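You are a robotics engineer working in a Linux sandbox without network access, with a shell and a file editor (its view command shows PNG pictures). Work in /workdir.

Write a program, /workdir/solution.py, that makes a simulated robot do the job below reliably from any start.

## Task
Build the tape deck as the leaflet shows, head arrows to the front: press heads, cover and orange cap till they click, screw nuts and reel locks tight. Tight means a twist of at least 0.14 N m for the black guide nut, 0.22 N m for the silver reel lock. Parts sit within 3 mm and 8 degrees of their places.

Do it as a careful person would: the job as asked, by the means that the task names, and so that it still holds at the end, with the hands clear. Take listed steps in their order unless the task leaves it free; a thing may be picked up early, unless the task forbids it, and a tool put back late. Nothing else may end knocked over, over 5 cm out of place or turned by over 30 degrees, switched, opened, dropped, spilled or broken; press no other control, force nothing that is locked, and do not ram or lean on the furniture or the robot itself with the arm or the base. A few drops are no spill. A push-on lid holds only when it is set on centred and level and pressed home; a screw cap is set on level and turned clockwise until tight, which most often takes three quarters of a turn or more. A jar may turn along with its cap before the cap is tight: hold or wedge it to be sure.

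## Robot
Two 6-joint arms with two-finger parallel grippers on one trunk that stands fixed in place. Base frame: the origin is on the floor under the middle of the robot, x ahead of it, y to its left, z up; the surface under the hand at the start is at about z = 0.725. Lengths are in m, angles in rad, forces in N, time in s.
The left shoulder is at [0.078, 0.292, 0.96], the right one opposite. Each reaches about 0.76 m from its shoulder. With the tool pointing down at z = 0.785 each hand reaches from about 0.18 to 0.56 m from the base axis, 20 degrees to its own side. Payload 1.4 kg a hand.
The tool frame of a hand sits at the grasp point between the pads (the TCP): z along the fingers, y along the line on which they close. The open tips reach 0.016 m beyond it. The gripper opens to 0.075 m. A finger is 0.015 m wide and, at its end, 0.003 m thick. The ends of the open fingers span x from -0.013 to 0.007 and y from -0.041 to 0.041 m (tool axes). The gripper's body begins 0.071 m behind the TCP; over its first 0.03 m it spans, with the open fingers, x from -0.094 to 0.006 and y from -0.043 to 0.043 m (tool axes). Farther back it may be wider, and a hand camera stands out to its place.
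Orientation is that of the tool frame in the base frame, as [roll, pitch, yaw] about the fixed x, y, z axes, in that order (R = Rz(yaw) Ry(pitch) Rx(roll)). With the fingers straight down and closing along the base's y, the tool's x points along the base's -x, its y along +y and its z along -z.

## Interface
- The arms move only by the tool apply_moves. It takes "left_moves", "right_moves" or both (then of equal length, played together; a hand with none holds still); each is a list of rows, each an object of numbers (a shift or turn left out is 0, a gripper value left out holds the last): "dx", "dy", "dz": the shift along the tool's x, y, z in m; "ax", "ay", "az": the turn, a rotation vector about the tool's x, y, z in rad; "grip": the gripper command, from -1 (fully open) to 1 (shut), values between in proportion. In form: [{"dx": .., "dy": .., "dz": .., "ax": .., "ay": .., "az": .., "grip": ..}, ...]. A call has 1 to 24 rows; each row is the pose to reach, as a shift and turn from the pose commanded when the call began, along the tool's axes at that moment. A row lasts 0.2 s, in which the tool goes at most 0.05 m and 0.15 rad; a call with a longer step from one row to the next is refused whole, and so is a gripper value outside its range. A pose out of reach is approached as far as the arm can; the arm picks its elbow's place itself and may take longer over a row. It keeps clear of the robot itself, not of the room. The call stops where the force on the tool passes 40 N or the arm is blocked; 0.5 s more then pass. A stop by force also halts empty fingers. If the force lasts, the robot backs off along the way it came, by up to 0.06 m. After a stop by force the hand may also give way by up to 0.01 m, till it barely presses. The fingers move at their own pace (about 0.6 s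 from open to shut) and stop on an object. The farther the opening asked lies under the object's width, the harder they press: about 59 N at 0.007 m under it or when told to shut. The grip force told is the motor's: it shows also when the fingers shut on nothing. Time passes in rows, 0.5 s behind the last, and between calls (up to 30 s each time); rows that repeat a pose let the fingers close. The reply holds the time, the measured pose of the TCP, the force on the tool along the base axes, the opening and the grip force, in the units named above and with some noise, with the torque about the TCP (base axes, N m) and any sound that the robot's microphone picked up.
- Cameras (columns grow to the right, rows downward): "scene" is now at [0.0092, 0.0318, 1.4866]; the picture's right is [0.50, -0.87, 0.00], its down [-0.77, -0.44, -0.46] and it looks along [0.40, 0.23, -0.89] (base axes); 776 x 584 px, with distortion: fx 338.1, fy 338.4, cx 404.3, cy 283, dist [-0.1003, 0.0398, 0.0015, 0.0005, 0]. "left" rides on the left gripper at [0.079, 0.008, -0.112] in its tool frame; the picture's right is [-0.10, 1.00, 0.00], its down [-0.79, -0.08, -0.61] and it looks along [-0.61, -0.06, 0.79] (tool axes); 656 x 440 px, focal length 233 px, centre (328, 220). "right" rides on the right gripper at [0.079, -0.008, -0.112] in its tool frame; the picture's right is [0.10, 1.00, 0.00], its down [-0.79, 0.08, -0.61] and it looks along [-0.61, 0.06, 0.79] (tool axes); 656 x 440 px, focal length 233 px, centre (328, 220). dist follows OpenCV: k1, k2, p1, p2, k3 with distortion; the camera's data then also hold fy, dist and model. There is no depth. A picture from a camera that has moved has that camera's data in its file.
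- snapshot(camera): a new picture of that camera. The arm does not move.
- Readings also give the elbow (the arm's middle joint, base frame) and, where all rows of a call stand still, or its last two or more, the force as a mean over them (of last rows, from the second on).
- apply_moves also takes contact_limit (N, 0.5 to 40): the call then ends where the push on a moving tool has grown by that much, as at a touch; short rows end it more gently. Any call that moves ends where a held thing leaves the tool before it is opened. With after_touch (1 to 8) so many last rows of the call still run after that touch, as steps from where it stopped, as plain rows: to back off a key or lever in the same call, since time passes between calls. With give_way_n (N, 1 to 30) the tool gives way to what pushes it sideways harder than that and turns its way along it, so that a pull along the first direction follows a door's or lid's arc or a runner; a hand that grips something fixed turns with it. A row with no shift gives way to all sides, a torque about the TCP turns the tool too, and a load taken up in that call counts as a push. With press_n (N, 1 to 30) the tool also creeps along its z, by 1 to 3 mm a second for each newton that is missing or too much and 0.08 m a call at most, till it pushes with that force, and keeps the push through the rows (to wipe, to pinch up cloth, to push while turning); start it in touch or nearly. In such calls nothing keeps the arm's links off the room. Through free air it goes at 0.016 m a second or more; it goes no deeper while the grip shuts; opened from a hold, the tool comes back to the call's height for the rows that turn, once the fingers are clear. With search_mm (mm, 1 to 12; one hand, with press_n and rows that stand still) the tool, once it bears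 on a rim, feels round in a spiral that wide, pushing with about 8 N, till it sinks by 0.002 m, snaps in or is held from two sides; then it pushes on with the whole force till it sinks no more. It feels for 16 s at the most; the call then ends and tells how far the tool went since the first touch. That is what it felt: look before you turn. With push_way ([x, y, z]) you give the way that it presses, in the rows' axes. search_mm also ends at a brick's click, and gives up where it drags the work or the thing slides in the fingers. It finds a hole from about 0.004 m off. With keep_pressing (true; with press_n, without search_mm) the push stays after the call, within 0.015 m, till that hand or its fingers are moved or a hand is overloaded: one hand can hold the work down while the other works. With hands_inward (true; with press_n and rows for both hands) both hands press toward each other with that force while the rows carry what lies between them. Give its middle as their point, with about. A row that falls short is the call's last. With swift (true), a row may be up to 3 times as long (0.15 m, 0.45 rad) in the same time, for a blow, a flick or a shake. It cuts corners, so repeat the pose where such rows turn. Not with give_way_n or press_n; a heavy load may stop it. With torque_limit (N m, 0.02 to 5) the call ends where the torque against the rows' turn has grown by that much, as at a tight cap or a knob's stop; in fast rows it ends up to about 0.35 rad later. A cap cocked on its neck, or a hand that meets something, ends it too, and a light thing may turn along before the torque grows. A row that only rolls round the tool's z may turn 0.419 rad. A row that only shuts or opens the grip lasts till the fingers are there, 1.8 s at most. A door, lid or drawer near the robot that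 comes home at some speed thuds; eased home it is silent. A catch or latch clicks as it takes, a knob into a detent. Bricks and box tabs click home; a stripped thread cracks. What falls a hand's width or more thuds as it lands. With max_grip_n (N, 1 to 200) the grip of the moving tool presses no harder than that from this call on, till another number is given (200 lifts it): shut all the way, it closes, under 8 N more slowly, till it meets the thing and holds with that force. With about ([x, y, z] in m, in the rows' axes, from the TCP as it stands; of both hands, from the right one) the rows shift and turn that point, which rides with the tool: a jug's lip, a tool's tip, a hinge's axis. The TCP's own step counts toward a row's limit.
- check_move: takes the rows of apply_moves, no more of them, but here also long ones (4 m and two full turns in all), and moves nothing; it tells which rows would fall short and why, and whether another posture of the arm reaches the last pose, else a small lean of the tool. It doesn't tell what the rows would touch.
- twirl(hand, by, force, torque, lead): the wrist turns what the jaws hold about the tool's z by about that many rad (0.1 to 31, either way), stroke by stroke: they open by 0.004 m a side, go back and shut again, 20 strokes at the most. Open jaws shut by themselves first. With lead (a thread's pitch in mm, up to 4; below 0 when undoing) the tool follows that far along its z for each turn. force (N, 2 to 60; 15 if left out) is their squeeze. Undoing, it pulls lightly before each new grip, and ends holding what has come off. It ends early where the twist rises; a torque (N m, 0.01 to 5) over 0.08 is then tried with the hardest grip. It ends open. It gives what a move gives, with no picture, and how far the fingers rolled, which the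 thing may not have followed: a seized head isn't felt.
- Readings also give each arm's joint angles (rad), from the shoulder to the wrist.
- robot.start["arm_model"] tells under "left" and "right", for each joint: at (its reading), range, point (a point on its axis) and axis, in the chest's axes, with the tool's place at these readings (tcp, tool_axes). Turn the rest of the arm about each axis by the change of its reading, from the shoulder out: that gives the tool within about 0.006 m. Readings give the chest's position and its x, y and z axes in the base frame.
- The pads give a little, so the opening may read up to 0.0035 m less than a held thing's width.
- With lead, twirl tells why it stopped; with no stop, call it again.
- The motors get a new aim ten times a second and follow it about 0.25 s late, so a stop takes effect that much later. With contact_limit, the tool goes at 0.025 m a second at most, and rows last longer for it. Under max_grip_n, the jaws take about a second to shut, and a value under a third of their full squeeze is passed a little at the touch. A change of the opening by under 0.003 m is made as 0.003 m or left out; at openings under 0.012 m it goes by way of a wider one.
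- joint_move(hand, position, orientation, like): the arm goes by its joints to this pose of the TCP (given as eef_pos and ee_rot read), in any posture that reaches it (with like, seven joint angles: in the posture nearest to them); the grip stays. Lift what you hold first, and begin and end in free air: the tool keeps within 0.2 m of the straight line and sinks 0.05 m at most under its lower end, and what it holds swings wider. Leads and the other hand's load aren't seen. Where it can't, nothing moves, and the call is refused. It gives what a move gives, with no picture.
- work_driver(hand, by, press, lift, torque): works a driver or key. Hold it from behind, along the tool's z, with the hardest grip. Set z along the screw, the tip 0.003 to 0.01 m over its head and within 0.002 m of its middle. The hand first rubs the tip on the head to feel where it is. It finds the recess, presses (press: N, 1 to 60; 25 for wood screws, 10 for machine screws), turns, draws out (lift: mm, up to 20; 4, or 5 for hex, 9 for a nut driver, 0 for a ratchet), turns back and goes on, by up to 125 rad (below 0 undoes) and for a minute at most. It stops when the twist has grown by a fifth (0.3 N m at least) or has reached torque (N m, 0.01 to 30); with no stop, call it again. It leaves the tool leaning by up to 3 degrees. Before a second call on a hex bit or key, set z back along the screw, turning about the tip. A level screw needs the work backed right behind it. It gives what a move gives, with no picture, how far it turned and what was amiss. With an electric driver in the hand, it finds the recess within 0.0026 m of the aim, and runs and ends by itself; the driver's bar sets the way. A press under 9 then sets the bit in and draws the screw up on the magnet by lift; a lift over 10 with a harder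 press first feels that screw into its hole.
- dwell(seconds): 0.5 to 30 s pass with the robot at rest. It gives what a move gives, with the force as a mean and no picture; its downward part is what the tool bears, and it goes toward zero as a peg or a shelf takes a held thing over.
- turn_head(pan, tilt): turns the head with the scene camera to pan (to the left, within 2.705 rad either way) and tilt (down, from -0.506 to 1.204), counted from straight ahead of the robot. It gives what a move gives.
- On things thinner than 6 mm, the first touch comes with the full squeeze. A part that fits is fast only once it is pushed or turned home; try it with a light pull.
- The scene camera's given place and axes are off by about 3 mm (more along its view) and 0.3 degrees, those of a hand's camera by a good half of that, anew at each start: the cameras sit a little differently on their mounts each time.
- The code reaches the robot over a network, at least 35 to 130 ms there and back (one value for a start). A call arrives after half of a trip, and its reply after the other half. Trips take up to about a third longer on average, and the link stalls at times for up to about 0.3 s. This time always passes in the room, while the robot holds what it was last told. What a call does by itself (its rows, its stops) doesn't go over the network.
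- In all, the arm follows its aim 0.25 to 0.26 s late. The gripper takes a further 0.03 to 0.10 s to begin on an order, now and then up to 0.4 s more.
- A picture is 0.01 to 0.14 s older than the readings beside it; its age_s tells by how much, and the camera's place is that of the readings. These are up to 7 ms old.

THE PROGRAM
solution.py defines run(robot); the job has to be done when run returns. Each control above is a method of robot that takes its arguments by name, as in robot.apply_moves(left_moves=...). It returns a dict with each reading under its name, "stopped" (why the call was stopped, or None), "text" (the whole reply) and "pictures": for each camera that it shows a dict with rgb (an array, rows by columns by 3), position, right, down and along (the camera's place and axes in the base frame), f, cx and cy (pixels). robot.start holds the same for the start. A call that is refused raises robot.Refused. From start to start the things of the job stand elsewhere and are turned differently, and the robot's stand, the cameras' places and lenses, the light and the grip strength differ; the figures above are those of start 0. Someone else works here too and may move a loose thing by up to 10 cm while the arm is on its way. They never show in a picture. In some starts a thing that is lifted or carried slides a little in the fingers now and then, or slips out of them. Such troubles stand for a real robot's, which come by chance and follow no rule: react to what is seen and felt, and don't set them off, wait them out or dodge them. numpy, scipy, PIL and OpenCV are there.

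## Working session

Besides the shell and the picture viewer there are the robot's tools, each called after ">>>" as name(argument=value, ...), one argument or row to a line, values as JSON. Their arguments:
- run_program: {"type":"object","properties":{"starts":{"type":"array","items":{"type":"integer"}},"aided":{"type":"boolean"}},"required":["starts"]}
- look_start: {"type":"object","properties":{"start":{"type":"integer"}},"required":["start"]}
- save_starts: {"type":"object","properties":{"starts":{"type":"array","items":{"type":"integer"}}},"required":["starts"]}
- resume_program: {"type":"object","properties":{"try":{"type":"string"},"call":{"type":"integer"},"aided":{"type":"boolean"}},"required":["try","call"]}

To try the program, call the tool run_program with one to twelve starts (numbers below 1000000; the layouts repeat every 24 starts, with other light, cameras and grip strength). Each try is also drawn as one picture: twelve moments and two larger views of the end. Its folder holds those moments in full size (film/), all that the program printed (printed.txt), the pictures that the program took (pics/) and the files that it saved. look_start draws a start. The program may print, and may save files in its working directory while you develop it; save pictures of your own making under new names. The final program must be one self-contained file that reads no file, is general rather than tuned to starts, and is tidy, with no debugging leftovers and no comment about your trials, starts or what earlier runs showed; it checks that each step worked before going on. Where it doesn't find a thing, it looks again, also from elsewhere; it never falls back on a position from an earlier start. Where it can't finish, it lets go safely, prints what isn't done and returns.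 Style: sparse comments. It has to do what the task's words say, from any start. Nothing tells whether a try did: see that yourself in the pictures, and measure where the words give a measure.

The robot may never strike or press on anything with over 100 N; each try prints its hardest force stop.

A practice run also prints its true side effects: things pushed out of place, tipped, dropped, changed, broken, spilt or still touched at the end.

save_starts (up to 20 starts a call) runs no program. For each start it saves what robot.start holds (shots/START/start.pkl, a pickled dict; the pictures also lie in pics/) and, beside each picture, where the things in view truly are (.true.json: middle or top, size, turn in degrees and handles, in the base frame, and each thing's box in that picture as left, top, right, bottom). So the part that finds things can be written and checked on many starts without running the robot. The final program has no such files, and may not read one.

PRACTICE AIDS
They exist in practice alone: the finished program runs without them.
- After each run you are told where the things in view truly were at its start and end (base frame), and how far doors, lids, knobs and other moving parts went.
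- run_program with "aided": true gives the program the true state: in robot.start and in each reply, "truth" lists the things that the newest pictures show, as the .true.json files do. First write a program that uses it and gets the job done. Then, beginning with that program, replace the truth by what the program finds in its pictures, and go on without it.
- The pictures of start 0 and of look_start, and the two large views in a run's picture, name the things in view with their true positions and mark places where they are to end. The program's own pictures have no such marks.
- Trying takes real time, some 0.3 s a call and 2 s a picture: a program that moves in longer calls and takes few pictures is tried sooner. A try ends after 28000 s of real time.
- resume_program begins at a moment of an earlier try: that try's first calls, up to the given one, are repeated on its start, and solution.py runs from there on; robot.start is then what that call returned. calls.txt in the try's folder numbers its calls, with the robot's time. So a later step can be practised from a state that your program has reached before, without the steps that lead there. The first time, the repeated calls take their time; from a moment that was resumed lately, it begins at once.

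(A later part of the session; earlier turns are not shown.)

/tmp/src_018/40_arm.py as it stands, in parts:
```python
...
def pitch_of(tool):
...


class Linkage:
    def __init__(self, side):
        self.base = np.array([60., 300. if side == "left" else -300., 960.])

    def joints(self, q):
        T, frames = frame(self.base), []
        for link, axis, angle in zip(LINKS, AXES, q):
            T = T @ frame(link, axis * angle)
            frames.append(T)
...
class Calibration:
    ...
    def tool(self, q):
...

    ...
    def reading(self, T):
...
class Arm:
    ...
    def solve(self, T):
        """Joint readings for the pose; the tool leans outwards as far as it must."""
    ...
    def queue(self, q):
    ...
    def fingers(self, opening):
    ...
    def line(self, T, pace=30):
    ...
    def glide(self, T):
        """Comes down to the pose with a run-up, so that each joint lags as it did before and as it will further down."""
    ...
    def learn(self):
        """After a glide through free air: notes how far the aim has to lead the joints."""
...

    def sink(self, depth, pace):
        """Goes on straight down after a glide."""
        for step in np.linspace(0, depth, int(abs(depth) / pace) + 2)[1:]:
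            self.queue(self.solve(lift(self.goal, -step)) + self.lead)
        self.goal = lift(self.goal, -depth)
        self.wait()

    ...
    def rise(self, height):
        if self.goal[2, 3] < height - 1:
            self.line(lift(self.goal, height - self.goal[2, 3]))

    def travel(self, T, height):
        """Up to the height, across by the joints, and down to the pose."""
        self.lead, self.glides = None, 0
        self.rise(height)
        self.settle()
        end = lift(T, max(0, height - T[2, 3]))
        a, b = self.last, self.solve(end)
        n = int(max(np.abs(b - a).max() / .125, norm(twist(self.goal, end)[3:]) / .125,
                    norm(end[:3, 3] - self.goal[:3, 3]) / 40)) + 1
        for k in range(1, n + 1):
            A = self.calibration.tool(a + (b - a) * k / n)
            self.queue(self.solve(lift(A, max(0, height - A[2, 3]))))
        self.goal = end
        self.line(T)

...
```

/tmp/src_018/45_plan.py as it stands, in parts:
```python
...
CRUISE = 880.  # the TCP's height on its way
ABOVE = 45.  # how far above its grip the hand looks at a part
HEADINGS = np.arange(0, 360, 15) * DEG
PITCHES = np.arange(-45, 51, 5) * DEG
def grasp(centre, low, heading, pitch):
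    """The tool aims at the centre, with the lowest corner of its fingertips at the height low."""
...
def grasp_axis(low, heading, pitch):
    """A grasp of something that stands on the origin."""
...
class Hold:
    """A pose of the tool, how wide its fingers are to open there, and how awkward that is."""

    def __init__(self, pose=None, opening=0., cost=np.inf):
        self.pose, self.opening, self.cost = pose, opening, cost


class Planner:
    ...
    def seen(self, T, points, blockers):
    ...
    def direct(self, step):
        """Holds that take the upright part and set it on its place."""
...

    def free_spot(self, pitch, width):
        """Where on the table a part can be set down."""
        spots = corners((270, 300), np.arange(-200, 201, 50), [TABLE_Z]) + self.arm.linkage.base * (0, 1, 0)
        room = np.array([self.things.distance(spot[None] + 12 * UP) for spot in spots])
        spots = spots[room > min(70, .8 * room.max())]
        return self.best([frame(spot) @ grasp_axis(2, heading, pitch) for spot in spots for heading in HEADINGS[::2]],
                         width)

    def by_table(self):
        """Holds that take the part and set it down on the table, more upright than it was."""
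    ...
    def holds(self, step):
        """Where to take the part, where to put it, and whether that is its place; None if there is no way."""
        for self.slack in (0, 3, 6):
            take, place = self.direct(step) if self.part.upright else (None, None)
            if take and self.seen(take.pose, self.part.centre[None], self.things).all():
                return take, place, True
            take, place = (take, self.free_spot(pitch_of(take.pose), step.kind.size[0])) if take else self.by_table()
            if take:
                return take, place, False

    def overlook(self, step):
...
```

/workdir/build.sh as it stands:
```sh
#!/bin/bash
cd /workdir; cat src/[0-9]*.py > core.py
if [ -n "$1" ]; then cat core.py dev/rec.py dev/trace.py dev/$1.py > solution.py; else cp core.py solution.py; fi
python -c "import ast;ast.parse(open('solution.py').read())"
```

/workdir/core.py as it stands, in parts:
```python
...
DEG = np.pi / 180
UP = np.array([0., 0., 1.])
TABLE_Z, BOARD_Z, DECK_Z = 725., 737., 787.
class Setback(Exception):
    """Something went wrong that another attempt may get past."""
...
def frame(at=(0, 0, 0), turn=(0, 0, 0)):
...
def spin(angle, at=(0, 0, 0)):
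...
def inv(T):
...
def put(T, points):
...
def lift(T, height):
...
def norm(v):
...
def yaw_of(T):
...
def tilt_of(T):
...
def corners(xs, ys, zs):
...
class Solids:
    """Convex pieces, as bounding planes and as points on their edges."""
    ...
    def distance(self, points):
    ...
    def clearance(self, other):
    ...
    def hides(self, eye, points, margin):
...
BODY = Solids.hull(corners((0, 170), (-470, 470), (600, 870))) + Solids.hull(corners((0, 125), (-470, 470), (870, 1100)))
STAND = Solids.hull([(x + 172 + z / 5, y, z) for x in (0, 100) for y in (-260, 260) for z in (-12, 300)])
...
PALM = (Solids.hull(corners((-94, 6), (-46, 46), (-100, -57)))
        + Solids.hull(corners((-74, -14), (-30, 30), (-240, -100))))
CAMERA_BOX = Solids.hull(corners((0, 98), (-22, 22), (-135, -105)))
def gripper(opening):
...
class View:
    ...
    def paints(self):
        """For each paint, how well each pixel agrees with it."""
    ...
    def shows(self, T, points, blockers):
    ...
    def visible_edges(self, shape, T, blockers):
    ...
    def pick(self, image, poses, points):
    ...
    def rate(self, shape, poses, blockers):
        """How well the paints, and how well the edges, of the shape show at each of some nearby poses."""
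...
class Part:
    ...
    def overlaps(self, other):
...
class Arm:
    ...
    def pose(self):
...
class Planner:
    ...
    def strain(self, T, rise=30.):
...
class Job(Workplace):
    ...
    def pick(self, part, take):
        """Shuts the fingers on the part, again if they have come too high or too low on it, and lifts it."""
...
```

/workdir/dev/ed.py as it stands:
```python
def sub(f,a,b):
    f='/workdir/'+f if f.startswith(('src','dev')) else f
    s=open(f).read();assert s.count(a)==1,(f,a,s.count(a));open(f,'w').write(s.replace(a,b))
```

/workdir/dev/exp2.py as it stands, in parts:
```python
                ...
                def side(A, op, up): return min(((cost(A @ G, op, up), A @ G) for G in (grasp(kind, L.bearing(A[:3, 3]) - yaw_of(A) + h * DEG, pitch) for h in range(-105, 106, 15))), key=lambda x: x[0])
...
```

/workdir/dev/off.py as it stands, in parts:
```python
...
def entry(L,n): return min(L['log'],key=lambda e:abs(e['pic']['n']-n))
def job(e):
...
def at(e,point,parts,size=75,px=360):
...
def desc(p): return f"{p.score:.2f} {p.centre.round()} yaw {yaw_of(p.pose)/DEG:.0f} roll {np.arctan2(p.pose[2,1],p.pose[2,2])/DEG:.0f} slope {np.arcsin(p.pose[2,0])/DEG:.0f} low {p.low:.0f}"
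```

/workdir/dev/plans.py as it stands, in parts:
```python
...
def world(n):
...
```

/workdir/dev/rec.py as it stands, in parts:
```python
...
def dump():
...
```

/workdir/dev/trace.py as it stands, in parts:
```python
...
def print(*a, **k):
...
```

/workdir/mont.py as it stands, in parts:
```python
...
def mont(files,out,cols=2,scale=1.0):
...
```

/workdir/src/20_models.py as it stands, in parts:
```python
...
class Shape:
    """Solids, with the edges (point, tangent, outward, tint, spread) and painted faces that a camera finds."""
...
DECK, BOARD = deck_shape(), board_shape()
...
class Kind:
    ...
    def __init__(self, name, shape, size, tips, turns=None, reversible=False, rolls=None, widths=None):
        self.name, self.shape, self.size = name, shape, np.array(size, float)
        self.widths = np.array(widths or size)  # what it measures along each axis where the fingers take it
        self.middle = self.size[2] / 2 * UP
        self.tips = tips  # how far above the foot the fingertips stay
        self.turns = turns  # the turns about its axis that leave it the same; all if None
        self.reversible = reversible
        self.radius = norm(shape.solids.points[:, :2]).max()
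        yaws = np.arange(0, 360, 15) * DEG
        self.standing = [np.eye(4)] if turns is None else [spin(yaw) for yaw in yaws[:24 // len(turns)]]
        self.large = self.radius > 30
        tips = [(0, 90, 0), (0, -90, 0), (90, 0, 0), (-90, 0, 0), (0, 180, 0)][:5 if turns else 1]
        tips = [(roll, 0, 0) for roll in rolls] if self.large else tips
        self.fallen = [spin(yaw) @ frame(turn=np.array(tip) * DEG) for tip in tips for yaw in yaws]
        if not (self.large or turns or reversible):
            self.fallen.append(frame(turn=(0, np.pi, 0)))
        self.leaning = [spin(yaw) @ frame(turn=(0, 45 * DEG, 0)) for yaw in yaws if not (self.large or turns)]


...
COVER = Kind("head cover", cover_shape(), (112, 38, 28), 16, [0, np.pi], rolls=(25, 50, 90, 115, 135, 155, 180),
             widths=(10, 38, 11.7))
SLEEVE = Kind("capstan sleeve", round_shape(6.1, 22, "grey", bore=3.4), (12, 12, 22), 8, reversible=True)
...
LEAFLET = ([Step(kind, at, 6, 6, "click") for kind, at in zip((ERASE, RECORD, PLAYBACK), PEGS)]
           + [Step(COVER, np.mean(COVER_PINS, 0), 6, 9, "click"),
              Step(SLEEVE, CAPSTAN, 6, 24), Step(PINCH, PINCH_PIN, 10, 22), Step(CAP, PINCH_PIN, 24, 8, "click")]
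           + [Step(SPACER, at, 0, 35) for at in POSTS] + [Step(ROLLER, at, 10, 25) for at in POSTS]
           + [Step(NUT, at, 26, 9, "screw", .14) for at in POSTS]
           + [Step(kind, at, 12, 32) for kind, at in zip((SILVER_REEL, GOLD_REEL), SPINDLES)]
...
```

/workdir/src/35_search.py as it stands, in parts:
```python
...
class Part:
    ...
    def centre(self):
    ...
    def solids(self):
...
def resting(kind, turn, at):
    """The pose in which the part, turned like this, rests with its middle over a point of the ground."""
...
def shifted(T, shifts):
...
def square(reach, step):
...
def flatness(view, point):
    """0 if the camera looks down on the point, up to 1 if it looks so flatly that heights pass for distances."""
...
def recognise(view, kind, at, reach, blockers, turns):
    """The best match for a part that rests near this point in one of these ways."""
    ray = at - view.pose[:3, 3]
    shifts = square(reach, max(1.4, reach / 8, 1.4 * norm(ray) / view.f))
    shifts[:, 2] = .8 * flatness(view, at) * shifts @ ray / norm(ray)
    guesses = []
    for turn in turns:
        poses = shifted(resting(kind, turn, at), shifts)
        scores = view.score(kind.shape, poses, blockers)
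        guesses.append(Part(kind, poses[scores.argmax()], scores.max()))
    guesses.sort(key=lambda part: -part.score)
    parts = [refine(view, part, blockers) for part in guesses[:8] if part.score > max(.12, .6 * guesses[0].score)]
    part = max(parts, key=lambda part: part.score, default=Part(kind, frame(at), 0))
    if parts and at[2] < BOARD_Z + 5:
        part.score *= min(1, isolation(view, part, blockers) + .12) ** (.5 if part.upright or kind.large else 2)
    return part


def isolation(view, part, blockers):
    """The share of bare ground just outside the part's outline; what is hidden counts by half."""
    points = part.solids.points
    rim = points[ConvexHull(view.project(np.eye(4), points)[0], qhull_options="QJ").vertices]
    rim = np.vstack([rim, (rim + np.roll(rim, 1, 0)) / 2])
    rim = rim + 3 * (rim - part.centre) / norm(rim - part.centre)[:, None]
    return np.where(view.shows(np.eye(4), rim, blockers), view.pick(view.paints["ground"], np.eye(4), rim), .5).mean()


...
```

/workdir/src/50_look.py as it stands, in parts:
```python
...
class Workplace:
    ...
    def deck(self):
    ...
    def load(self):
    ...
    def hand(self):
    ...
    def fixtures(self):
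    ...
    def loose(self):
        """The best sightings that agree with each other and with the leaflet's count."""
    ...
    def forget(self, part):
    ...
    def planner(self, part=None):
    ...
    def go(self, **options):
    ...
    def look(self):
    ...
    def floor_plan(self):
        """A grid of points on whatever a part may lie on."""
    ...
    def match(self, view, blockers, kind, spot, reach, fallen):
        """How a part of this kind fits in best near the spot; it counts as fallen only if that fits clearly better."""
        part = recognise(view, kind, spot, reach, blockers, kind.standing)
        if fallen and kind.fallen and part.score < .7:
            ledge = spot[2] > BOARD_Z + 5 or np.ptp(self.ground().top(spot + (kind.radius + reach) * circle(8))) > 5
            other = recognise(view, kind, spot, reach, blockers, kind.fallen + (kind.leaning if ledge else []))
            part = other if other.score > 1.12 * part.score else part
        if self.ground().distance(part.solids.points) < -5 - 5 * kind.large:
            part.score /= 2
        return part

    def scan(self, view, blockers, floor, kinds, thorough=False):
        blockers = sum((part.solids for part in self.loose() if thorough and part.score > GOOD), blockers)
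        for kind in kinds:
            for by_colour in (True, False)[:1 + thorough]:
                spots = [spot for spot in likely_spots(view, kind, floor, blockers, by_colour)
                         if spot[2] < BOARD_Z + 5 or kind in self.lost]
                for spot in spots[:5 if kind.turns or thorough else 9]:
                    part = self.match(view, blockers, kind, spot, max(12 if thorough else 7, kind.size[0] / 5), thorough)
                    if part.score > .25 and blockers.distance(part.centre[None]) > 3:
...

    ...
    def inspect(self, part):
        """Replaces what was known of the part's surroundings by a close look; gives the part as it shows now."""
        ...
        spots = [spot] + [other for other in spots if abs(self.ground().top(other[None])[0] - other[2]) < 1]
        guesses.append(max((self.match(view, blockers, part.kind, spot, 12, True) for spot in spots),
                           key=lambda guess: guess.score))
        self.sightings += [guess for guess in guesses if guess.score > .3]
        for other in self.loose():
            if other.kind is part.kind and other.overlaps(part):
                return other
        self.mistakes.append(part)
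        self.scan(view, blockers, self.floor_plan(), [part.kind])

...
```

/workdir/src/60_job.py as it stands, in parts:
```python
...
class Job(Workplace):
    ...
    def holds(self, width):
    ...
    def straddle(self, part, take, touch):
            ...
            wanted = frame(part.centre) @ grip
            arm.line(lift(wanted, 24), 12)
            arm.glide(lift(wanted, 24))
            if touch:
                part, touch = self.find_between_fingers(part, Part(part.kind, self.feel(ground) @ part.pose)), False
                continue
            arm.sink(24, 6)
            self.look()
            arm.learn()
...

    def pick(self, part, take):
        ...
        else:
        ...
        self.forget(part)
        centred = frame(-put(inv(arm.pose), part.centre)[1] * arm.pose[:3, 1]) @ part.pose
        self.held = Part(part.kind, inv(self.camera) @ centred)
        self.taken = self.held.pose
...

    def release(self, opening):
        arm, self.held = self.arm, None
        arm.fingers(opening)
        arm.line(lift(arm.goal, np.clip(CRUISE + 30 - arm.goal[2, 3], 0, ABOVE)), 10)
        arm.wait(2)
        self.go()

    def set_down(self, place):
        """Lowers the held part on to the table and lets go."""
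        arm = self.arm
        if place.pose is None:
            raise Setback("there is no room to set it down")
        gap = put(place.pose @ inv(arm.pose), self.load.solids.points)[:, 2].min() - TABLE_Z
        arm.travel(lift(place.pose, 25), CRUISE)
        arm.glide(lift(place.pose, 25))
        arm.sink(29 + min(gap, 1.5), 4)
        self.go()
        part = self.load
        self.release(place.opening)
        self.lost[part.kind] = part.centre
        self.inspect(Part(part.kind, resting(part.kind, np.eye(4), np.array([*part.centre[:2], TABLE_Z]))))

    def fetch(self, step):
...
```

```bash
cd /workdir && python - <<'E'
import sys;sys.path.insert(0,'dev')
from ed import sub
M='src/20_models.py';S='src/35_search.py';K='src/50_look.py'
sub(M,'''        tips = [(roll, 0, 0) for roll in rolls] if self.large else tips
''','''        if self.large:
            tips, yaws = [(roll, 0, 0) for roll in rolls], np.arange(0, 360, 7.5 if turns else 30) * DEG
''')
sub(S,'''    shifts[:, 2] = .8 * flatness(view, at) * shifts @ ray / norm(ray)
    guesses = []
    for turn in turns:
        poses = shifted(resting(kind, turn, at), shifts)
''','''    stretch = (kind.size[0] / kind.size[1]) ** np.array([.5, -.5, 0]) if kind.large else 1
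    guesses = []
    for turn in turns:
        offsets = put(spin(kind.large * yaw_of(turn)), shifts * stretch)
        offsets[:, 2] = .8 * flatness(view, at) * offsets @ ray / norm(ray)
        poses = shifted(resting(kind, turn, at), offsets)
''')
sub(S,"(.5 if part.upright or kind.large else 2)","(.5 if part.upright else 1 if kind.large else 2)")
sub(S,'''    """The share of bare ground just outside the part's outline; what is hidden counts by half."""''','''    """The share of bare ground just outside the part's outline; where a known thing shows there, that counts by half."""''')
sub(S,'''    return np.where(view.shows(np.eye(4), rim, blockers), view.pick(view.paints["ground"], np.eye(4), rim), .5).mean()
''','''    beyond = rim + .2 * part.kind.large * (rim - view.pose[:3, 3])
    return np.where(view.shows(np.eye(4), beyond, blockers), view.pick(view.paints["ground"], np.eye(4), rim), .5).mean()


def transparency(view, part, deck, blockers):
    """How well those edges of the deck show that the part would hide."""
    behind, edges = Shape(), view.visible_edges(DECK, deck, blockers)
    behind.edges = edges[part.solids.hides(view.pose[:3, 3], put(deck, edges[:, :3]), 1.5)]
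    return view.rate(behind, shifted(deck, square(1, 1)), Solids())[1].max()
''')
sub(K,'''            part.score /= 2
''','''            part.score /= 2
        if spot[2] > BOARD_Z + 5:
            part.score *= min(1, 1.3 - transparency(view, part, self.deck, self.hand()))
''')
sub(K,"max(12 if thorough else 7, kind.size[0] / 5)","max(12 if thorough else 7, kind.size[0] / 4.5)")
E
./build.sh; cat > /tmp/c4.py <<'E'
import sys;sys.path.insert(0,'/workdir/dev')
from off import *
if sys.argv[1]=='a':
  L=load('018_start3')
  for n,g in ((132,(653,100,737)),(136,(671,95,725))):
    e=entry(L,n);J=job(e);J.look=lambda:0;J.todo=LEAFLET[4:];q=J.inspect(Part(SLEEVE,frame(g),.6));print('   ',q and desc(q),[(p.kind.name,desc(p)) for p in J.sightings])
for r,ns in (('018_start2',(120,122,126,144,276,280)),) if sys.argv[1]=='a' else (('018_start11',(123,127,139,214,249)),):
    L=load(r)
    for n in ns:
        e=entry(L,n);J=job(e);B=J.hand()+J.fixtures();t0=time.time();J.lost[COVER]=1;J.scan(J.view,B,J.floor_plan(),[COVER],True)
        print(r,n,[desc(p)+f' i{isolation(J.view,p,B):.2f}' for p in sorted(J.sightings,key=lambda p:-p.score)[:3]],round(time.time()-t0,1))
E
python /tmp/c4.py a > /tmp/1 & python /tmp/c4.py b; wait; cat /tmp/1
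```

```text
018_start11 123 ['0.56 [471.  48. 760.] yaw -88 roll 133 slope 1 low 736 i0.83', '0.42 [469.  47. 758.] yaw -89 roll 119 slope 2 low 733 i0.62', '0.35 [471.  57. 760.] yaw -88 roll 133 slope 1 low 736 i0.73'] 36.0
018_start11 127 ['0.43 [470.  54. 759.] yaw -87 roll 129 slope 5 low 730 i0.93', '0.35 [638. -90. 750.] yaw 89 roll 140 slope -2 low 726 i0.62', '0.30 [470.  51. 760.] yaw -90 roll 135 slope -1 low 735 i0.55'] 47.6
018_start11 139 ['0.42 [444.  25. 758.] yaw 87 roll 120 slope -6 low 729 i0.67', '0.31 [591. -93. 739.] yaw 93 roll -0 slope -0 low 725 i0.66', '0.29 [466.  22. 758.] yaw -86 roll 155 slope 4 low 733 i0.51'] 44.1
018_start11 214 ['0.67 [471.  49. 759.] yaw -84 roll 134 slope -7 low 729 i0.88', '0.67 [471.  49. 759.] yaw -84 roll 134 slope -7 low 730 i0.89', '0.57 [610. -89. 746.] yaw -83 roll 157 slope 10 low 716 i0.72'] 41.8
018_start11 249 ['0.32 [547. -55. 748.] yaw 13 roll 133 slope 0 low 725 i0.42', '0.32 [590.  41. 760.] yaw 25 roll 113 slope 3 low 734 i0.57', '0.30 [593.  32. 761.] yaw -1 roll 116 slope -6 low 732 i0.66'] 29.7
    None [('capstan sleeve', '0.66 [648.  90. 746.] yaw -0 roll -0 slope -0 low 735'), ('capstan sleeve', '0.53 [678. 105. 735.] yaw -0 roll -0 slope -0 low 724'), ('capstan sleeve', '0.65 [647.  90. 747.] yaw 0 roll 0 slope -0 low 736')]
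    None [('capstan sleeve', '0.76 [649.  92. 748.] yaw 0 roll 0 slope -0 low 737'), ('capstan sleeve', '0.21 [671.  95. 736.] yaw -0 roll 0 slope 0 low 725'), ('capstan sleeve', '0.76 [649.  92. 748.] yaw 0 roll 0 slope -0 low 737'), ('capstan sleeve', '0.28 [ 745. -108.  737.] yaw 0 roll 0 slope -0 low 726'), ('capstan sleeve', '0.32 [745. -82. 739.] yaw -0 roll -0 slope -0 low 728'), ('capstan sleeve', '0.27 [720. -79. 737.] yaw 0 roll -0 slope 0 low 726')]
018_start2 120 ['0.56 [527.   3. 756.] yaw 89 roll 86 slope 1 low 736 i0.56', '0.31 [414.   7. 759.] yaw 60 roll 116 slope -3 low 733 i0.57', '0.29 [567. 502. 761.] yaw 121 roll 129 slope -2 low 736 i0.64'] 29.5
018_start2 122 ['0.64 [527.   3. 755.] yaw 87 roll 88 slope -1 low 735 i0.83', '0.47 [534. 432. 809.] yaw 168 roll 114 slope -2 low 784 i0.58'] 26.9
018_start2 126 ['0.69 [527.   1. 754.] yaw 88 roll 89 slope -1 low 734 i0.95', '0.36 [608. -20. 759.] yaw 28 roll 118 slope 0 low 735 i0.67', '0.31 [ 743. -106.  749.] yaw 21 roll 121 slope 1 low 724 i0.56'] 37.9
018_start2 144 ['0.54 [754. -95. 750.] yaw 23 roll 114 slope 3 low 724 i0.57', '0.34 [ 421. -100.  737.] yaw -22 roll 27 slope -0 low 723 i0.74', '0.28 [601. -82. 761.] yaw -8 roll 113 slope -1 low 736 i0.59'] 29.8
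018_start2 276 ['0.71 [527.   3. 755.] yaw 88 roll 88 slope -1 low 735 i0.90', '0.40 [ 724. -125.  749.] yaw 30 roll 108 slope -0 low 726 i0.49', '0.33 [407.  25. 760.] yaw -23 roll 136 slope -1 low 736 i0.69'] 29.0
018_start2 280 ['0.61 [636. 323. 809.] yaw 90 roll 127 slope 0 low 786 i0.59', '0.38 [318. 487. 744.] yaw -4 roll 154 slope -3 low 720 i0.80'] 18.4
```

```bash
cd /workdir && python - <<'E'
import sys;sys.path.insert(0,'dev')
from ed import sub
K='src/50_look.py'
sub(K,'''        guesses.append(max((self.match(view, blockers, part.kind, spot, 12, True) for spot in spots),
                           key=lambda guess: guess.score))
        self.sightings += [guess for guess in guesses if guess.score > .3]
        for other in self.loose():
            if other.kind is part.kind and other.overlaps(part):
                return other
''','''        found = max((self.match(view, blockers, part.kind, spot, 12, True) for spot in spots), key=lambda guess: guess.score)
        self.forget(found)
        self.sightings += [guess for guess in guesses + [found] if guess.score > .3]
        if found in self.loose():
            return found
''')
sub(K,"        self.forget(found)\n","        self.sightings = [other for other in self.sightings if other.kind is not part.kind or not other.overlaps(found)]\n")
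E
./build.sh; cat > /tmp/c5.py <<'E'
import sys;sys.path.insert(0,'/workdir/dev')
from off import *
out=[]
for r,c,ns in (('018_start2',(527,2,755),(120,122,126,144,276,280,210,216)),) if sys.argv[1]=='a' else (('018_start11',(471,48,760),(123,127,139,214,249,216)),):
    L=load(r)
    for n in ns:
        e=entry(L,n);J=job(e);B=J.hand()+J.fixtures();J.lost[COVER]=1;J.scan(J.view,B,J.floor_plan(),[COVER],True)
        out+=[(r,e,p.pose,p.score,norm(p.centre-c)<6) for p in J.sightings]
pickle.dump(out,open(f'/tmp/cand_{sys.argv[1]}.pkl','wb'))
E
python /tmp/c5.py a & python /tmp/c5.py b; wait; cat > /tmp/c6.py <<'E'
import sys;sys.path.insert(0,'/workdir/dev')
from off import *
C=sum((pickle.load(open(f'/tmp/cand_{k}.pkl','rb')) for k in 'ab'),[]);C.sort(key=lambda c:(-c[4],-c[3]));ims=[]
for r,e,T,sc,true in C:
    if sc<.36: continue
    J=job(e);v=J.view;B=J.hand()+J.fixtures();ed=v.visible_edges(COVER.shape,T,B);R=[]
    for m in (np.abs(ed[:,0])<43,(ed[:,0]>43)&(ed[:,2]<16)&(abs(ed[:,1])<6),(ed[:,0]<-43)&(ed[:,2]<16)&(abs(ed[:,1])<6),abs(ed[:,0])>55.5):
        s=Shape();s.edges=np.vstack([ed[m]]*3);R.append(v.rate(s,T[None],Solids())[1][0] if m.sum()>3 else -1)
    p=Part(COVER,T,sc);print(e['pic']['n'],true,desc(p)[:24],np.round(R,2),'paint %.2f'%v.rate(COVER.shape,T[None],B)[0][0],'iso %.2f'%isolation(v,p,B))
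    if not true: ims.append(at(e,p.centre,[p],px=300))
mont(ims[:10],'/workdir/v/a.png',5)
E
python /tmp/c6.py
```

```text
Traceback (most recent call last):
  File "/tmp/c6.py", line 3, in <module>
    C=sum((pickle.load(open(f'/tmp/cand_{k}.pkl','rb')) for k in 'ab'),[]);C.sort(key=lambda c:(-c[4],-c[3]));ims=[]
                                                                           ~~~~~~^^^^^^^^^^^^^^^^^^^^^^^^^^^^
  File "/tmp/c6.py", line 3, in <lambda>
    C=sum((pickle.load(open(f'/tmp/cand_{k}.pkl','rb')) for k in 'ab'),[]);C.sort(key=lambda c:(-c[4],-c[3]));ims=[]
                                                                                                ^^^^^
TypeError: The numpy boolean negative, the `-` operator, is not supported, use the `~` operator or the logical_not function instead.
```

View /workdir/v/a.png

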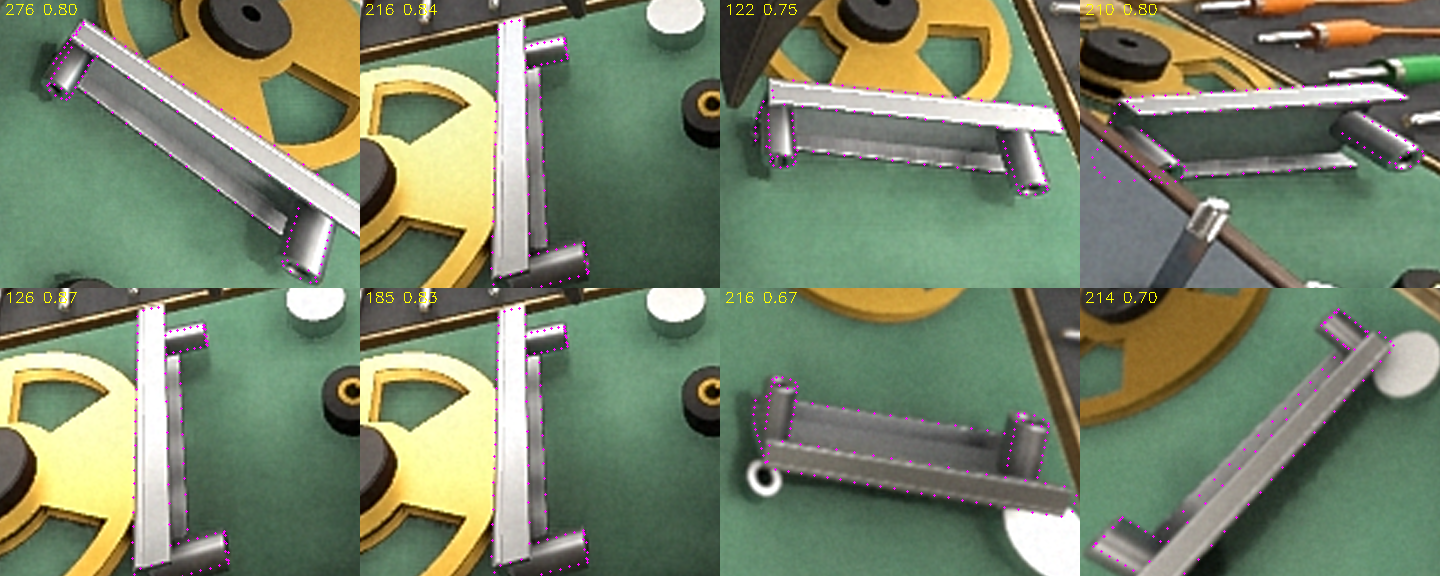

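```bash
cd /workdir && sed -i 's/(-c\[4\],-c\[3\])/(not c[4],-c[3])/' /tmp/c6.py && python /tmp/c6.py
```

```text
276 True 0.71 [527.   3. 755.] ya [1.  0.7 0.6 0.9] paint 0.96 iso 0.90
126 True 0.69 [527.   1. 754.] ya [0.86 0.81 0.78 0.86] paint 0.84 iso 0.95
214 True 0.67 [471.  49. 759.] ya [0.9  0.78 0.58 0.72] paint 1.02 iso 0.88
214 True 0.67 [471.  49. 759.] ya [0.91 0.77 0.57 0.72] paint 1.02 iso 0.89
122 True 0.64 [527.   3. 755.] ya [0.96 0.78 0.57 0.7 ] paint 0.93 iso 0.83
216 True 0.60 [471.  48. 760.] ya [0.88 0.63 0.58 0.49] paint 1.01 iso 0.87
216 True 0.58 [472.  48. 759.] ya [0.92 0.53 0.67 0.43] paint 1.01 iso 0.87
120 True 0.56 [527.   3. 756.] ya [0.99 0.5  0.82 0.72] paint 0.99 iso 0.56
123 True 0.56 [471.  48. 760.] ya [0.88 0.58 0.63 0.39] paint 1.01 iso 0.83
127 True 0.43 [470.  54. 759.] ya [0.83 0.34 0.46 0.34] paint 0.97 iso 0.93
123 True 0.42 [469.  47. 758.] ya [0.76 0.68 0.58 0.57] paint 0.94 iso 0.62
280 False 0.61 [636. 323. 809.] ya [ 0.86  0.51 -1.    0.8 ] paint 0.96 iso 0.59
214 False 0.57 [610. -89. 746.] ya [ 0.85 -1.    0.55  0.9 ] paint 1.00 iso 0.72
214 False 0.57 [511. -90. 746.] ya [ 0.84  0.72 -1.    0.92] paint 1.00 iso 0.65
144 False 0.54 [754. -95. 750.] ya [ 0.91 -1.   -1.    0.66] paint 0.97 iso 0.57
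122 False 0.47 [534. 432. 809.] ya [ 0.79 -1.    0.77  0.19] paint 0.69 iso 0.58
139 False 0.42 [444.  25. 758.] ya [ 0.48 -1.    0.64  0.96] paint 1.00 iso 0.67
276 False 0.40 [ 724. -125.  749.] [ 0.63  0.68 -1.    0.97] paint 1.00 iso 0.49
280 False 0.38 [318. 487. 744.] ya [ 0.01  0.57 -1.    0.77] paint 1.00 iso 0.80
126 False 0.36 [608. -20. 759.] ya [0.52 0.59 0.54 0.18] paint 1.00 iso 0.67
```

```bash
cd /workdir && python - <<'E'
import sys;sys.path.insert(0,'dev')
from ed import sub
S='src/35_search.py';K='src/50_look.py';A='src/40_arm.py';P='src/45_plan.py';J='src/60_job.py'
sub(S,'''1 if kind.large else 2)
''','''1 if kind.large else 2)
    if parts and kind.large and not part.upright:
        part.score *= min(1, view.shows(np.eye(4), part.solids.points, blockers).mean() + .12)
''')
sub(K,"for spot in spots[:5 if kind.turns or thorough else 9]:","for spot in spots[:3 if kind.large and thorough else 5 if kind.turns or thorough else 9]:")
# arm
sub(A,'''class Linkage:''','''def backed(tool, distance):
    """The tool raised by so much between the planes of its pads."""
    way = UP - tool[2, 1] * tool[:3, 1]
    return frame(distance * way / norm(way)) @ tool


class Linkage:''')
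sub(A,'''    def sink(self, depth, pace):
        """Goes on straight down after a glide."""
        for step in np.linspace(0, depth, int(abs(depth) / pace) + 2)[1:]:
            self.queue(self.solve(lift(self.goal, -step)) + self.lead)
        self.goal = lift(self.goal, -depth)
''','''    def sink(self, depth, pace, way=lift):
        """Goes on down after a glide."""
        for step in np.linspace(0, depth, int(abs(depth) / pace) + 2)[1:]:
            self.queue(self.solve(way(self.goal, -step)) + self.lead)
        self.goal = way(self.goal, -depth)
''')
sub(A,'''        end = lift(T, max(0, height - T[2, 3]))
''','''        end = aloft(T, height)
''')
sub(A,'''            A = self.calibration.tool(a + (b - a) * k / n)
            self.queue(self.solve(lift(A, max(0, height - A[2, 3]))))
''','''            self.queue(self.solve(aloft(self.calibration.tool(a + (b - a) * k / n), height)))
''')
sub(A,'''        if self.goal[2, 3] < height - 1:
            self.line(lift(self.goal, height - self.goal[2, 3]))
''','''        if aloft(self.goal, height)[2, 3] > self.goal[2, 3] + 1:
            self.line(aloft(self.goal, height))
''')
sub(A,'''class Linkage:''','''def aloft(tool, height):
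    """The tool raised to the height, and further if the hand would hang lower than upright fingers do."""
    return lift(tool, max(0, height - min(tool[2, 3], put(tool, (PALM + CAMERA_BOX).points)[:, 2].min() + 20)))


class Linkage:''')
# planner
sub(P,'''    """A pose of the tool, how wide its fingers are to open there, and how awkward that is."""''','''    """A pose of the tool, how wide its fingers are to open there, and how awkward that is."""''')
sub(P,'''    def free_spot(self, pitch, width):
        """Where on the table a part can be set down."""
        spots = corners((270, 300), np.arange(-200, 201, 50), [TABLE_Z]) + self.arm.linkage.base * (0, 1, 0)
        room = np.array([self.things.distance(spot[None] + 12 * UP) for spot in spots])
        spots = spots[room > min(70, .8 * room.max())]
        return self.best([frame(spot) @ grasp_axis(2, heading, pitch) for spot in spots for heading in HEADINGS[::2]],
                         width)
''','''    def free_spots(self):
        """Poses on the table where a part can be set down."""
        spots = corners((270, 300), np.arange(-200, 201, 50), [TABLE_Z]) + self.arm.linkage.base * (0, 1, 0)
        room = np.array([self.things.distance(spot[None] + 12 * UP) for spot in spots])
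        return [spin(heading, spot) for spot in spots[room > min(75, .8 * room.max())] for heading in HEADINGS[::2]]

    def free_spot(self, pitch, width):
        grip = grasp_axis(2, 0, np.clip(pitch, *PITCHES[[0, -1]]))
        return self.best([spot @ grip for spot in self.free_spots()], width)

    def rim_spots(self):
        """Poses on the deck's rim where the cover can stand, its back outwards, and be taken again from above."""
        for turn, out, span in zip(HEADINGS[::6], (103, 151) * 2, (100, 50) * 2):
            for along in range(-span, span + 1, 25):
                T = self.deck @ spin(turn) @ frame((along, out, 0))
                grips = [T @ grasp_axis(COVER.tips, heading, pitch) for heading in (0, np.pi) for pitch in (0, .5)]
                if self.things.clearance(COVER.shape.solids.at(lift(T, 8))) > 6 and self.best(grips, 38).cost < 70:
                    yield T

    def transfer(self, grips, targets):
        """The best holds that take the part with one of the grips and set it down in one of the poses."""
        best = np.inf, None, None
        for grip in grips:
            width = self.part.width(self.part.pose @ grip)
            takes = [self.part.pose @ spin(turn) @ grip for turn in self.part.kind.turns]
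            take = self.best([T for T in takes if T[2, 2] < -.5], width, self.part_unseen)
            if take.cost < best[0]:
                place = self.best([T @ grip for T in targets], width)
                if take.cost + place.cost < best[0]:
                    best = take.cost + place.cost, take, place
        return best[1:]

    def stand_cover_up(self):
        """Holds that pinch the cover's upper edge; on the deck's rim the hand has room to lie on its side."""
        on_edge = frame(turn=(np.pi / 2, 0, 0))
        return self.transfer([inv(on_edge) @ grasp(np.array([along, -22, 14]), 6, heading, pitch) for along in (0, -18, 18)
                              for heading in (0, np.pi) for pitch in PITCHES[PITCHES > -.4][::2]], list(self.rim_spots()))

    def roll_cover_over(self):
        """Holds that take the overturned cover by a leg and lay it on its side."""
        grips = [frame(turn=(np.pi, 0, 0)) @ grasp(np.array([49, 0, -5]), -13, heading, pitch)
                 for heading in (-np.pi / 2, np.pi / 2) for pitch in PITCHES[[0, 2, -4, -2]]]
        sides = [resting(COVER, frame(turn=(roll, 0, 0)), np.zeros(3)) for roll in (-np.pi / 2, np.pi / 2)]
        return self.transfer(grips, [spot @ side for spot in self.free_spots() for side in sides])
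''')
sub(P,'''        for self.slack in (0, 3, 6):
            take, place = self.direct(step) if self.part.upright else (None, None)
            if take and self.seen(take.pose, self.part.centre[None], self.things).all():
                return take, place, True
            take, place = (take, self.free_spot(pitch_of(take.pose), step.kind.size[0])) if take else self.by_table()
            if take:
                return take, place, False
''','''        part, tilt = self.part, tilt_of(self.part.pose) / DEG
        if part.kind is COVER:
            ways = [self.stand_cover_up] * (25 < tilt < 150) + [self.roll_cover_over] * (tilt > 115)
        else:
            ways = [self.by_table] * (not part.kind.large)
        for self.slack in (0, 3, 6):
            take, place = self.direct(step) if tilt < (38 if part.kind.large else 10) else (None, None)
            if take and part.upright and self.seen(take.pose, part.centre[None], self.things).all():
                return take, place, True
            if take:
                return take, self.free_spot(pitch_of(inv(part.pose) @ take.pose), part.width(take.pose)), False
            for way in ways:
                take, place = way()
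                if take:
                    return take, place, False
''')
# job
sub(J,'''            arm.line(lift(wanted, 24), 12)
            arm.glide(lift(wanted, 24))
''','''            arm.line(backed(wanted, 24), 12)
            arm.glide(backed(wanted, 24))
''')
sub(J,"            arm.sink(24, 6)\n","            arm.sink(24, 6, backed)\n")
sub(J,'''        centred = frame(-put(inv(arm.pose), part.centre)[1] * arm.pose[:3, 1]) @ part.pose
''','''        centred = frame((inv(grip)[1, 3] - put(inv(arm.pose), part.centre)[1]) * arm.pose[:3, 1]) @ part.pose
''')
sub(J,'''        arm.fingers(opening)
        arm.line(lift(arm.goal, np.clip(CRUISE + 30 - arm.goal[2, 3], 0, ABOVE)), 10)
''','''        arm.fingers(opening)
        if abs(arm.goal[2, 1]) > .3:
            arm.line(arm.goal @ frame(-28 * UP), 7)
        arm.line(lift(arm.goal, np.clip(CRUISE + 30 - arm.goal[2, 3], 0, ABOVE)), 10)
''')
sub(J,'''        """Lowers the held part on to the table and lets go."""
        arm = self.arm
        if place.pose is None:
            raise Setback("there is no room to set it down")
        gap = put(place.pose @ inv(arm.pose), self.load.solids.points)[:, 2].min() - TABLE_Z
        arm.travel(lift(place.pose, 25), CRUISE)
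        arm.glide(lift(place.pose, 25))
        arm.sink(29 + min(gap, 1.5), 4)
        self.go()
        part = self.load
        self.release(place.opening)
        self.lost[part.kind] = part.centre
        self.inspect(Part(part.kind, resting(part.kind, np.eye(4), np.array([*part.centre[:2], TABLE_Z]))))
''','''        """Lowers the held part on to the table or the deck, and lets go."""
        arm = self.arm
        if place.pose is None:
            raise Setback("there is no room to set it down")
        part = Part(self.held.kind, place.pose @ inv(arm.pose) @ self.load.pose)
        ground = self.deck[2, 3] if place.pose[2, 3] > DECK_Z else TABLE_Z
        above = lift(place.pose, 25 + max(ground - part.low, -1.5))
        arm.travel(lift(above, 20), CRUISE + ground - TABLE_Z)
        arm.glide(above)
        self.look()
        arm.learn()
        arm.glide(above)
        arm.sink(28.5, 4)
        self.go()
        part = self.load
        self.release(place.opening)
        self.lost[part.kind] = part.centre
        self.sightings.append(Part(part.kind, lift(part.pose, ground - part.low), .7))
''')
E
./build.sh; cat > /tmp/p1.py <<'E'
import sys;sys.path.insert(0,'/workdir/dev')
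from plans import *
for n in map(int,sys.argv[1:]):
  for roll,yaw in ((90,88),(-90,88),(50,60),(-50,100),(133,-88),(133,92),(180,80),(25,90)):
    J=world(n);J.done,J.todo=LEAFLET[:3],LEAFLET[3:];c=[p for p in J.sightings if p.kind is COVER][0];t0=time.time()
    c=Part(COVER,resting(COVER,spin(yaw*DEG)@frame(turn=(roll*DEG,0,0)),np.array([*c.centre[:2],737])));pl=J.planner(c);r=pl.holds(LEAFLET[3]);cal=J.arm.calibration
    if not r: print(n,roll,'NONE');continue
    take,place,d=r;T=place.pose@inv(take.pose)@c.pose
    print(n,roll,pl.slack,f"take {take.cost:.0f} {take.opening:.0f} {(cal.reading(take.pose)/DEG).round()} | {place.cost:.0f} {place.opening:.0f} {(cal.reading(place.pose)/DEG).round()} at {put(inv(J.deck),T[:3,3]).round()} tilt {tilt_of(T)/DEG:.0f} {time.time()-t0:.0f}s")
E
python /tmp/p1.py 2 23 > /tmp/1 & python /tmp/p1.py 11 ; wait; cat /tmp/1
```

```text
Traceback (most recent call last):
  File "/tmp/p1.py", line 6, in <module>
    c=Part(COVER,resting(COVER,spin(yaw*DEG)@frame(turn=(roll*DEG,0,0)),np.array([*c.centre[:2],737])));pl=J.planner(c);r=pl.holds(LEAFLET[3]);cal=J.arm.calibration
                                                                                                                          ~~~~~~~~^^^^^^^^^^^^
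  File "/workdir/core.py", line 1298, in holds
    ways = [self.stand_cover_up] * (25 < tilt < 150) + [self.roll_cover_over] * (tilt > 115)
           ~~~~~~~~~~~~~~~~~~~~~~^~~~~~~~~~~~~~~~~~~
TypeError: can't multiply sequence by non-int of type 'numpy.bool'
Traceback (most recent call last):
  File "/tmp/p1.py", line 6, in <module>
    c=Part(COVER,resting(COVER,spin(yaw*DEG)@frame(turn=(roll*DEG,0,0)),np.array([*c.centre[:2],737])));pl=J.planner(c);r=pl.holds(LEAFLET[3]);cal=J.arm.calibration
                                                                                                                          ~~~~~~~~^^^^^^^^^^^^
  File "/workdir/core.py", line 1298, in holds
    ways = [self.stand_cover_up] * (25 < tilt < 150) + [self.roll_cover_over] * (tilt > 115)
           ~~~~~~~~~~~~~~~~~~~~~~^~~~~~~~~~~~~~~~~~~
TypeError: can't multiply sequence by non-int of type 'numpy.bool'
```

```bash
cd /workdir && python - <<'E'
import sys;sys.path.insert(0,'dev')
from ed import sub
sub('src/45_plan.py','''        if part.kind is COVER:
            ways = [self.stand_cover_up] * (25 < tilt < 150) + [self.roll_cover_over] * (tilt > 115)
        else:
            ways = [self.by_table] * (not part.kind.large)
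''','''        ways = [self.stand_cover_up, self.roll_cover_over] if part.kind is COVER else [] if part.kind.large else [self.by_table]
''')
sub('src/45_plan.py',"if T[2, 2] < -.5]","if T[2, 2] < -.5 and abs(T[2, 1]) < .83]")
sub('src/35_search.py',"spin(kind.large * yaw_of(turn))","spin(yaw_of(turn) if kind.large else 0)")
E
./build.sh; python /tmp/p1.py 2 23 > /tmp/1 & python /tmp/p1.py 11 ; wait; cat /tmp/1
```

```text
11 90 0 take 24 28 [ -29.   40.   24. -106.   19.   20.] | 41 28 [ 53.  23.  55. -85. -45. -81.] at [-233.   43.  -43.] tilt 90 0s
11 -90 3 take 32 30 [-19.  53.  -9. -64. -47. -64.] | 73 30 [  37.   87.  -33. -144.  -77.   90.] at [100. 103.   0.] tilt 0 0s
11 50 NONE
11 -50 NONE
11 133 NONE
11 133 0 take 19 28 [-24.  56. -23. -44.   5.  25.] | 45 28 [ 59.  29.  53. -83. -55. -89.] at [-233.   43.  -43.] tilt 90 0s
11 180 3 take 91 28 [ -27.   41.   22. -106.   12.   12.] | 32 28 [ 63.  60.   6. -24. -19.  20.] at [-221.  100.  -43.] tilt 90 1s
11 25 NONE
2 90 0 take 27 28 [-35.  44.  16. -99.  23.  25.] | 36 28 [  -9.   22.   64. -118.  -33.  -41.] at [ 108. -217.  -43.] tilt 90 0s
2 -90 NONE
2 50 NONE
2 -50 NONE
2 133 NONE
2 133 0 take 23 28 [-29.  63. -36. -38.   6.  30.] | 40 28 [ -5.  30.  51. -87. -55. -82.] at [ 106. -240.  -43.] tilt 90 0s
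2 180 3 take 92 28 [ -33.   44.   14. -101.   16.   16.] | 28 28 [ 34.  54.  22. -34. -18.  19.] at [ -42. -233.  -43.] tilt 90 1s
2 25 NONE
23 90 0 take 24 28 [-32.  50.   2. -94.  20.  22.] | 34 28 [ -20.   24.   63. -124.  -27.  -30.] at [256. 137. -43.] tilt 90 0s
23 -90 NONE
23 50 NONE
23 -50 NONE
23 133 NONE
23 133 NONE
23 180 3 take 91 28 [-29.  51.   0. -95.  14.  14.] | 30 28 [ 31.  56.  15. -30. -20.  21.] at [256. -63. -43.] tilt 90 1s
23 25 NONE
```

```bash
cd /workdir && cat > /tmp/p2.py <<'E'
import sys;sys.path.insert(0,'/workdir/dev')
from plans import *
for n in map(int,sys.argv[1:]):
    J=world(n);J.done,J.todo=LEAFLET[:3],LEAFLET[3:];c=[p for p in J.sightings if p.kind is COVER][0];pl=J.planner(c);cal=J.arm.calibration
    R=list(pl.rim_spots());print(n,[tuple(put(inv(J.deck),T[:3,3])[:2].round().astype(int).tolist()) for T in R])
    on_edge=frame(turn=(np.pi/2,0,0));out=[]
    for h in (0,np.pi):
      for p in (-20,0,20,40,50):
        g=inv(on_edge)@grasp(np.array([0,-22,14]),6,h,p*DEG)
        for T in R:
            A=T@g;s=pl.strain(A)
            if s<np.inf:
                hand=(gripper(24)+CAMERA_BOX).at(A);o=[x for x in J.loose() if x is not c]
                out.append((s,f"h{h:.0f} p{p} {put(inv(J.deck),T[:3,3])[:2].round()} s{s:.0f} deck {hand.clearance(DECK.solids.at(J.deck)):.0f} body {hand.clearance(BODY):.0f} stand {hand.clearance(STAND.at(J.board)):.0f} parts {min(hand.clearance(x.solids) for x in o):.0f} {(cal.reading(A)/DEG).round()}"))
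    print(len(out));[print('  ',o[1]) for o in sorted(out)[:9]]
E
python /tmp/p2.py 2 11
```

```text
2 [(-151, 0), (-151, 25), (-151, 50), (151, 50), (151, 25), (151, 0)]
4
   h0 p50 [-151.   50.] s47 deck -1 body 156 stand 108 parts 16 [  36.   76.   -4. -162.  -76.   90.]
   h0 p50 [-151.   25.] s51 deck -1 body 137 stand 127 parts 16 [  38.   74.    3. -166.  -78.   90.]
   h0 p50 [-151.    0.] s58 deck 1 body 118 stand 146 parts 15 [  40.   72.    9. -171.  -80.   90.]
   h3 p50 [151.  50.] s67 deck -1 body 149 stand 108 parts 16 [ -41.   81.  -19. -153.   81.  -90.]
11 [(-100, 103), (-75, 103), (-50, 103), (-25, 103), (0, 103), (25, 103), (50, 103), (75, 103), (100, 103), (-151, 0), (-151, 25), (-151, 50)]
6
   h3 p50 [-151.    0.] s49 deck 1 body -23 stand 253 parts 52 [ 56.  68.  32. -10. -74.  90.]
   h0 p50 [100. 103.] s51 deck -1 body 181 stand 81 parts 4 [  38.   84.  -26. -149.  -78.   90.]
   h0 p50 [ 75. 103.] s57 deck -1 body 165 stand 101 parts 13 [  40.   81.  -17. -154.  -80.   90.]
   h3 p40 [-151.   50.] s61 deck 1 body -17 stand 256 parts 52 [ 63.  68.  29.  -7. -77.  90.]
   h3 p40 [-151.   25.] s61 deck 1 body -25 stand 257 parts 52 [ 59.  67.  35. -12. -81.  90.]
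   h0 p50 [ 50. 103.] s69 deck -1 body 149 stand 120 parts 16 [  42.   78.   -9. -159.  -82.   90.]
```

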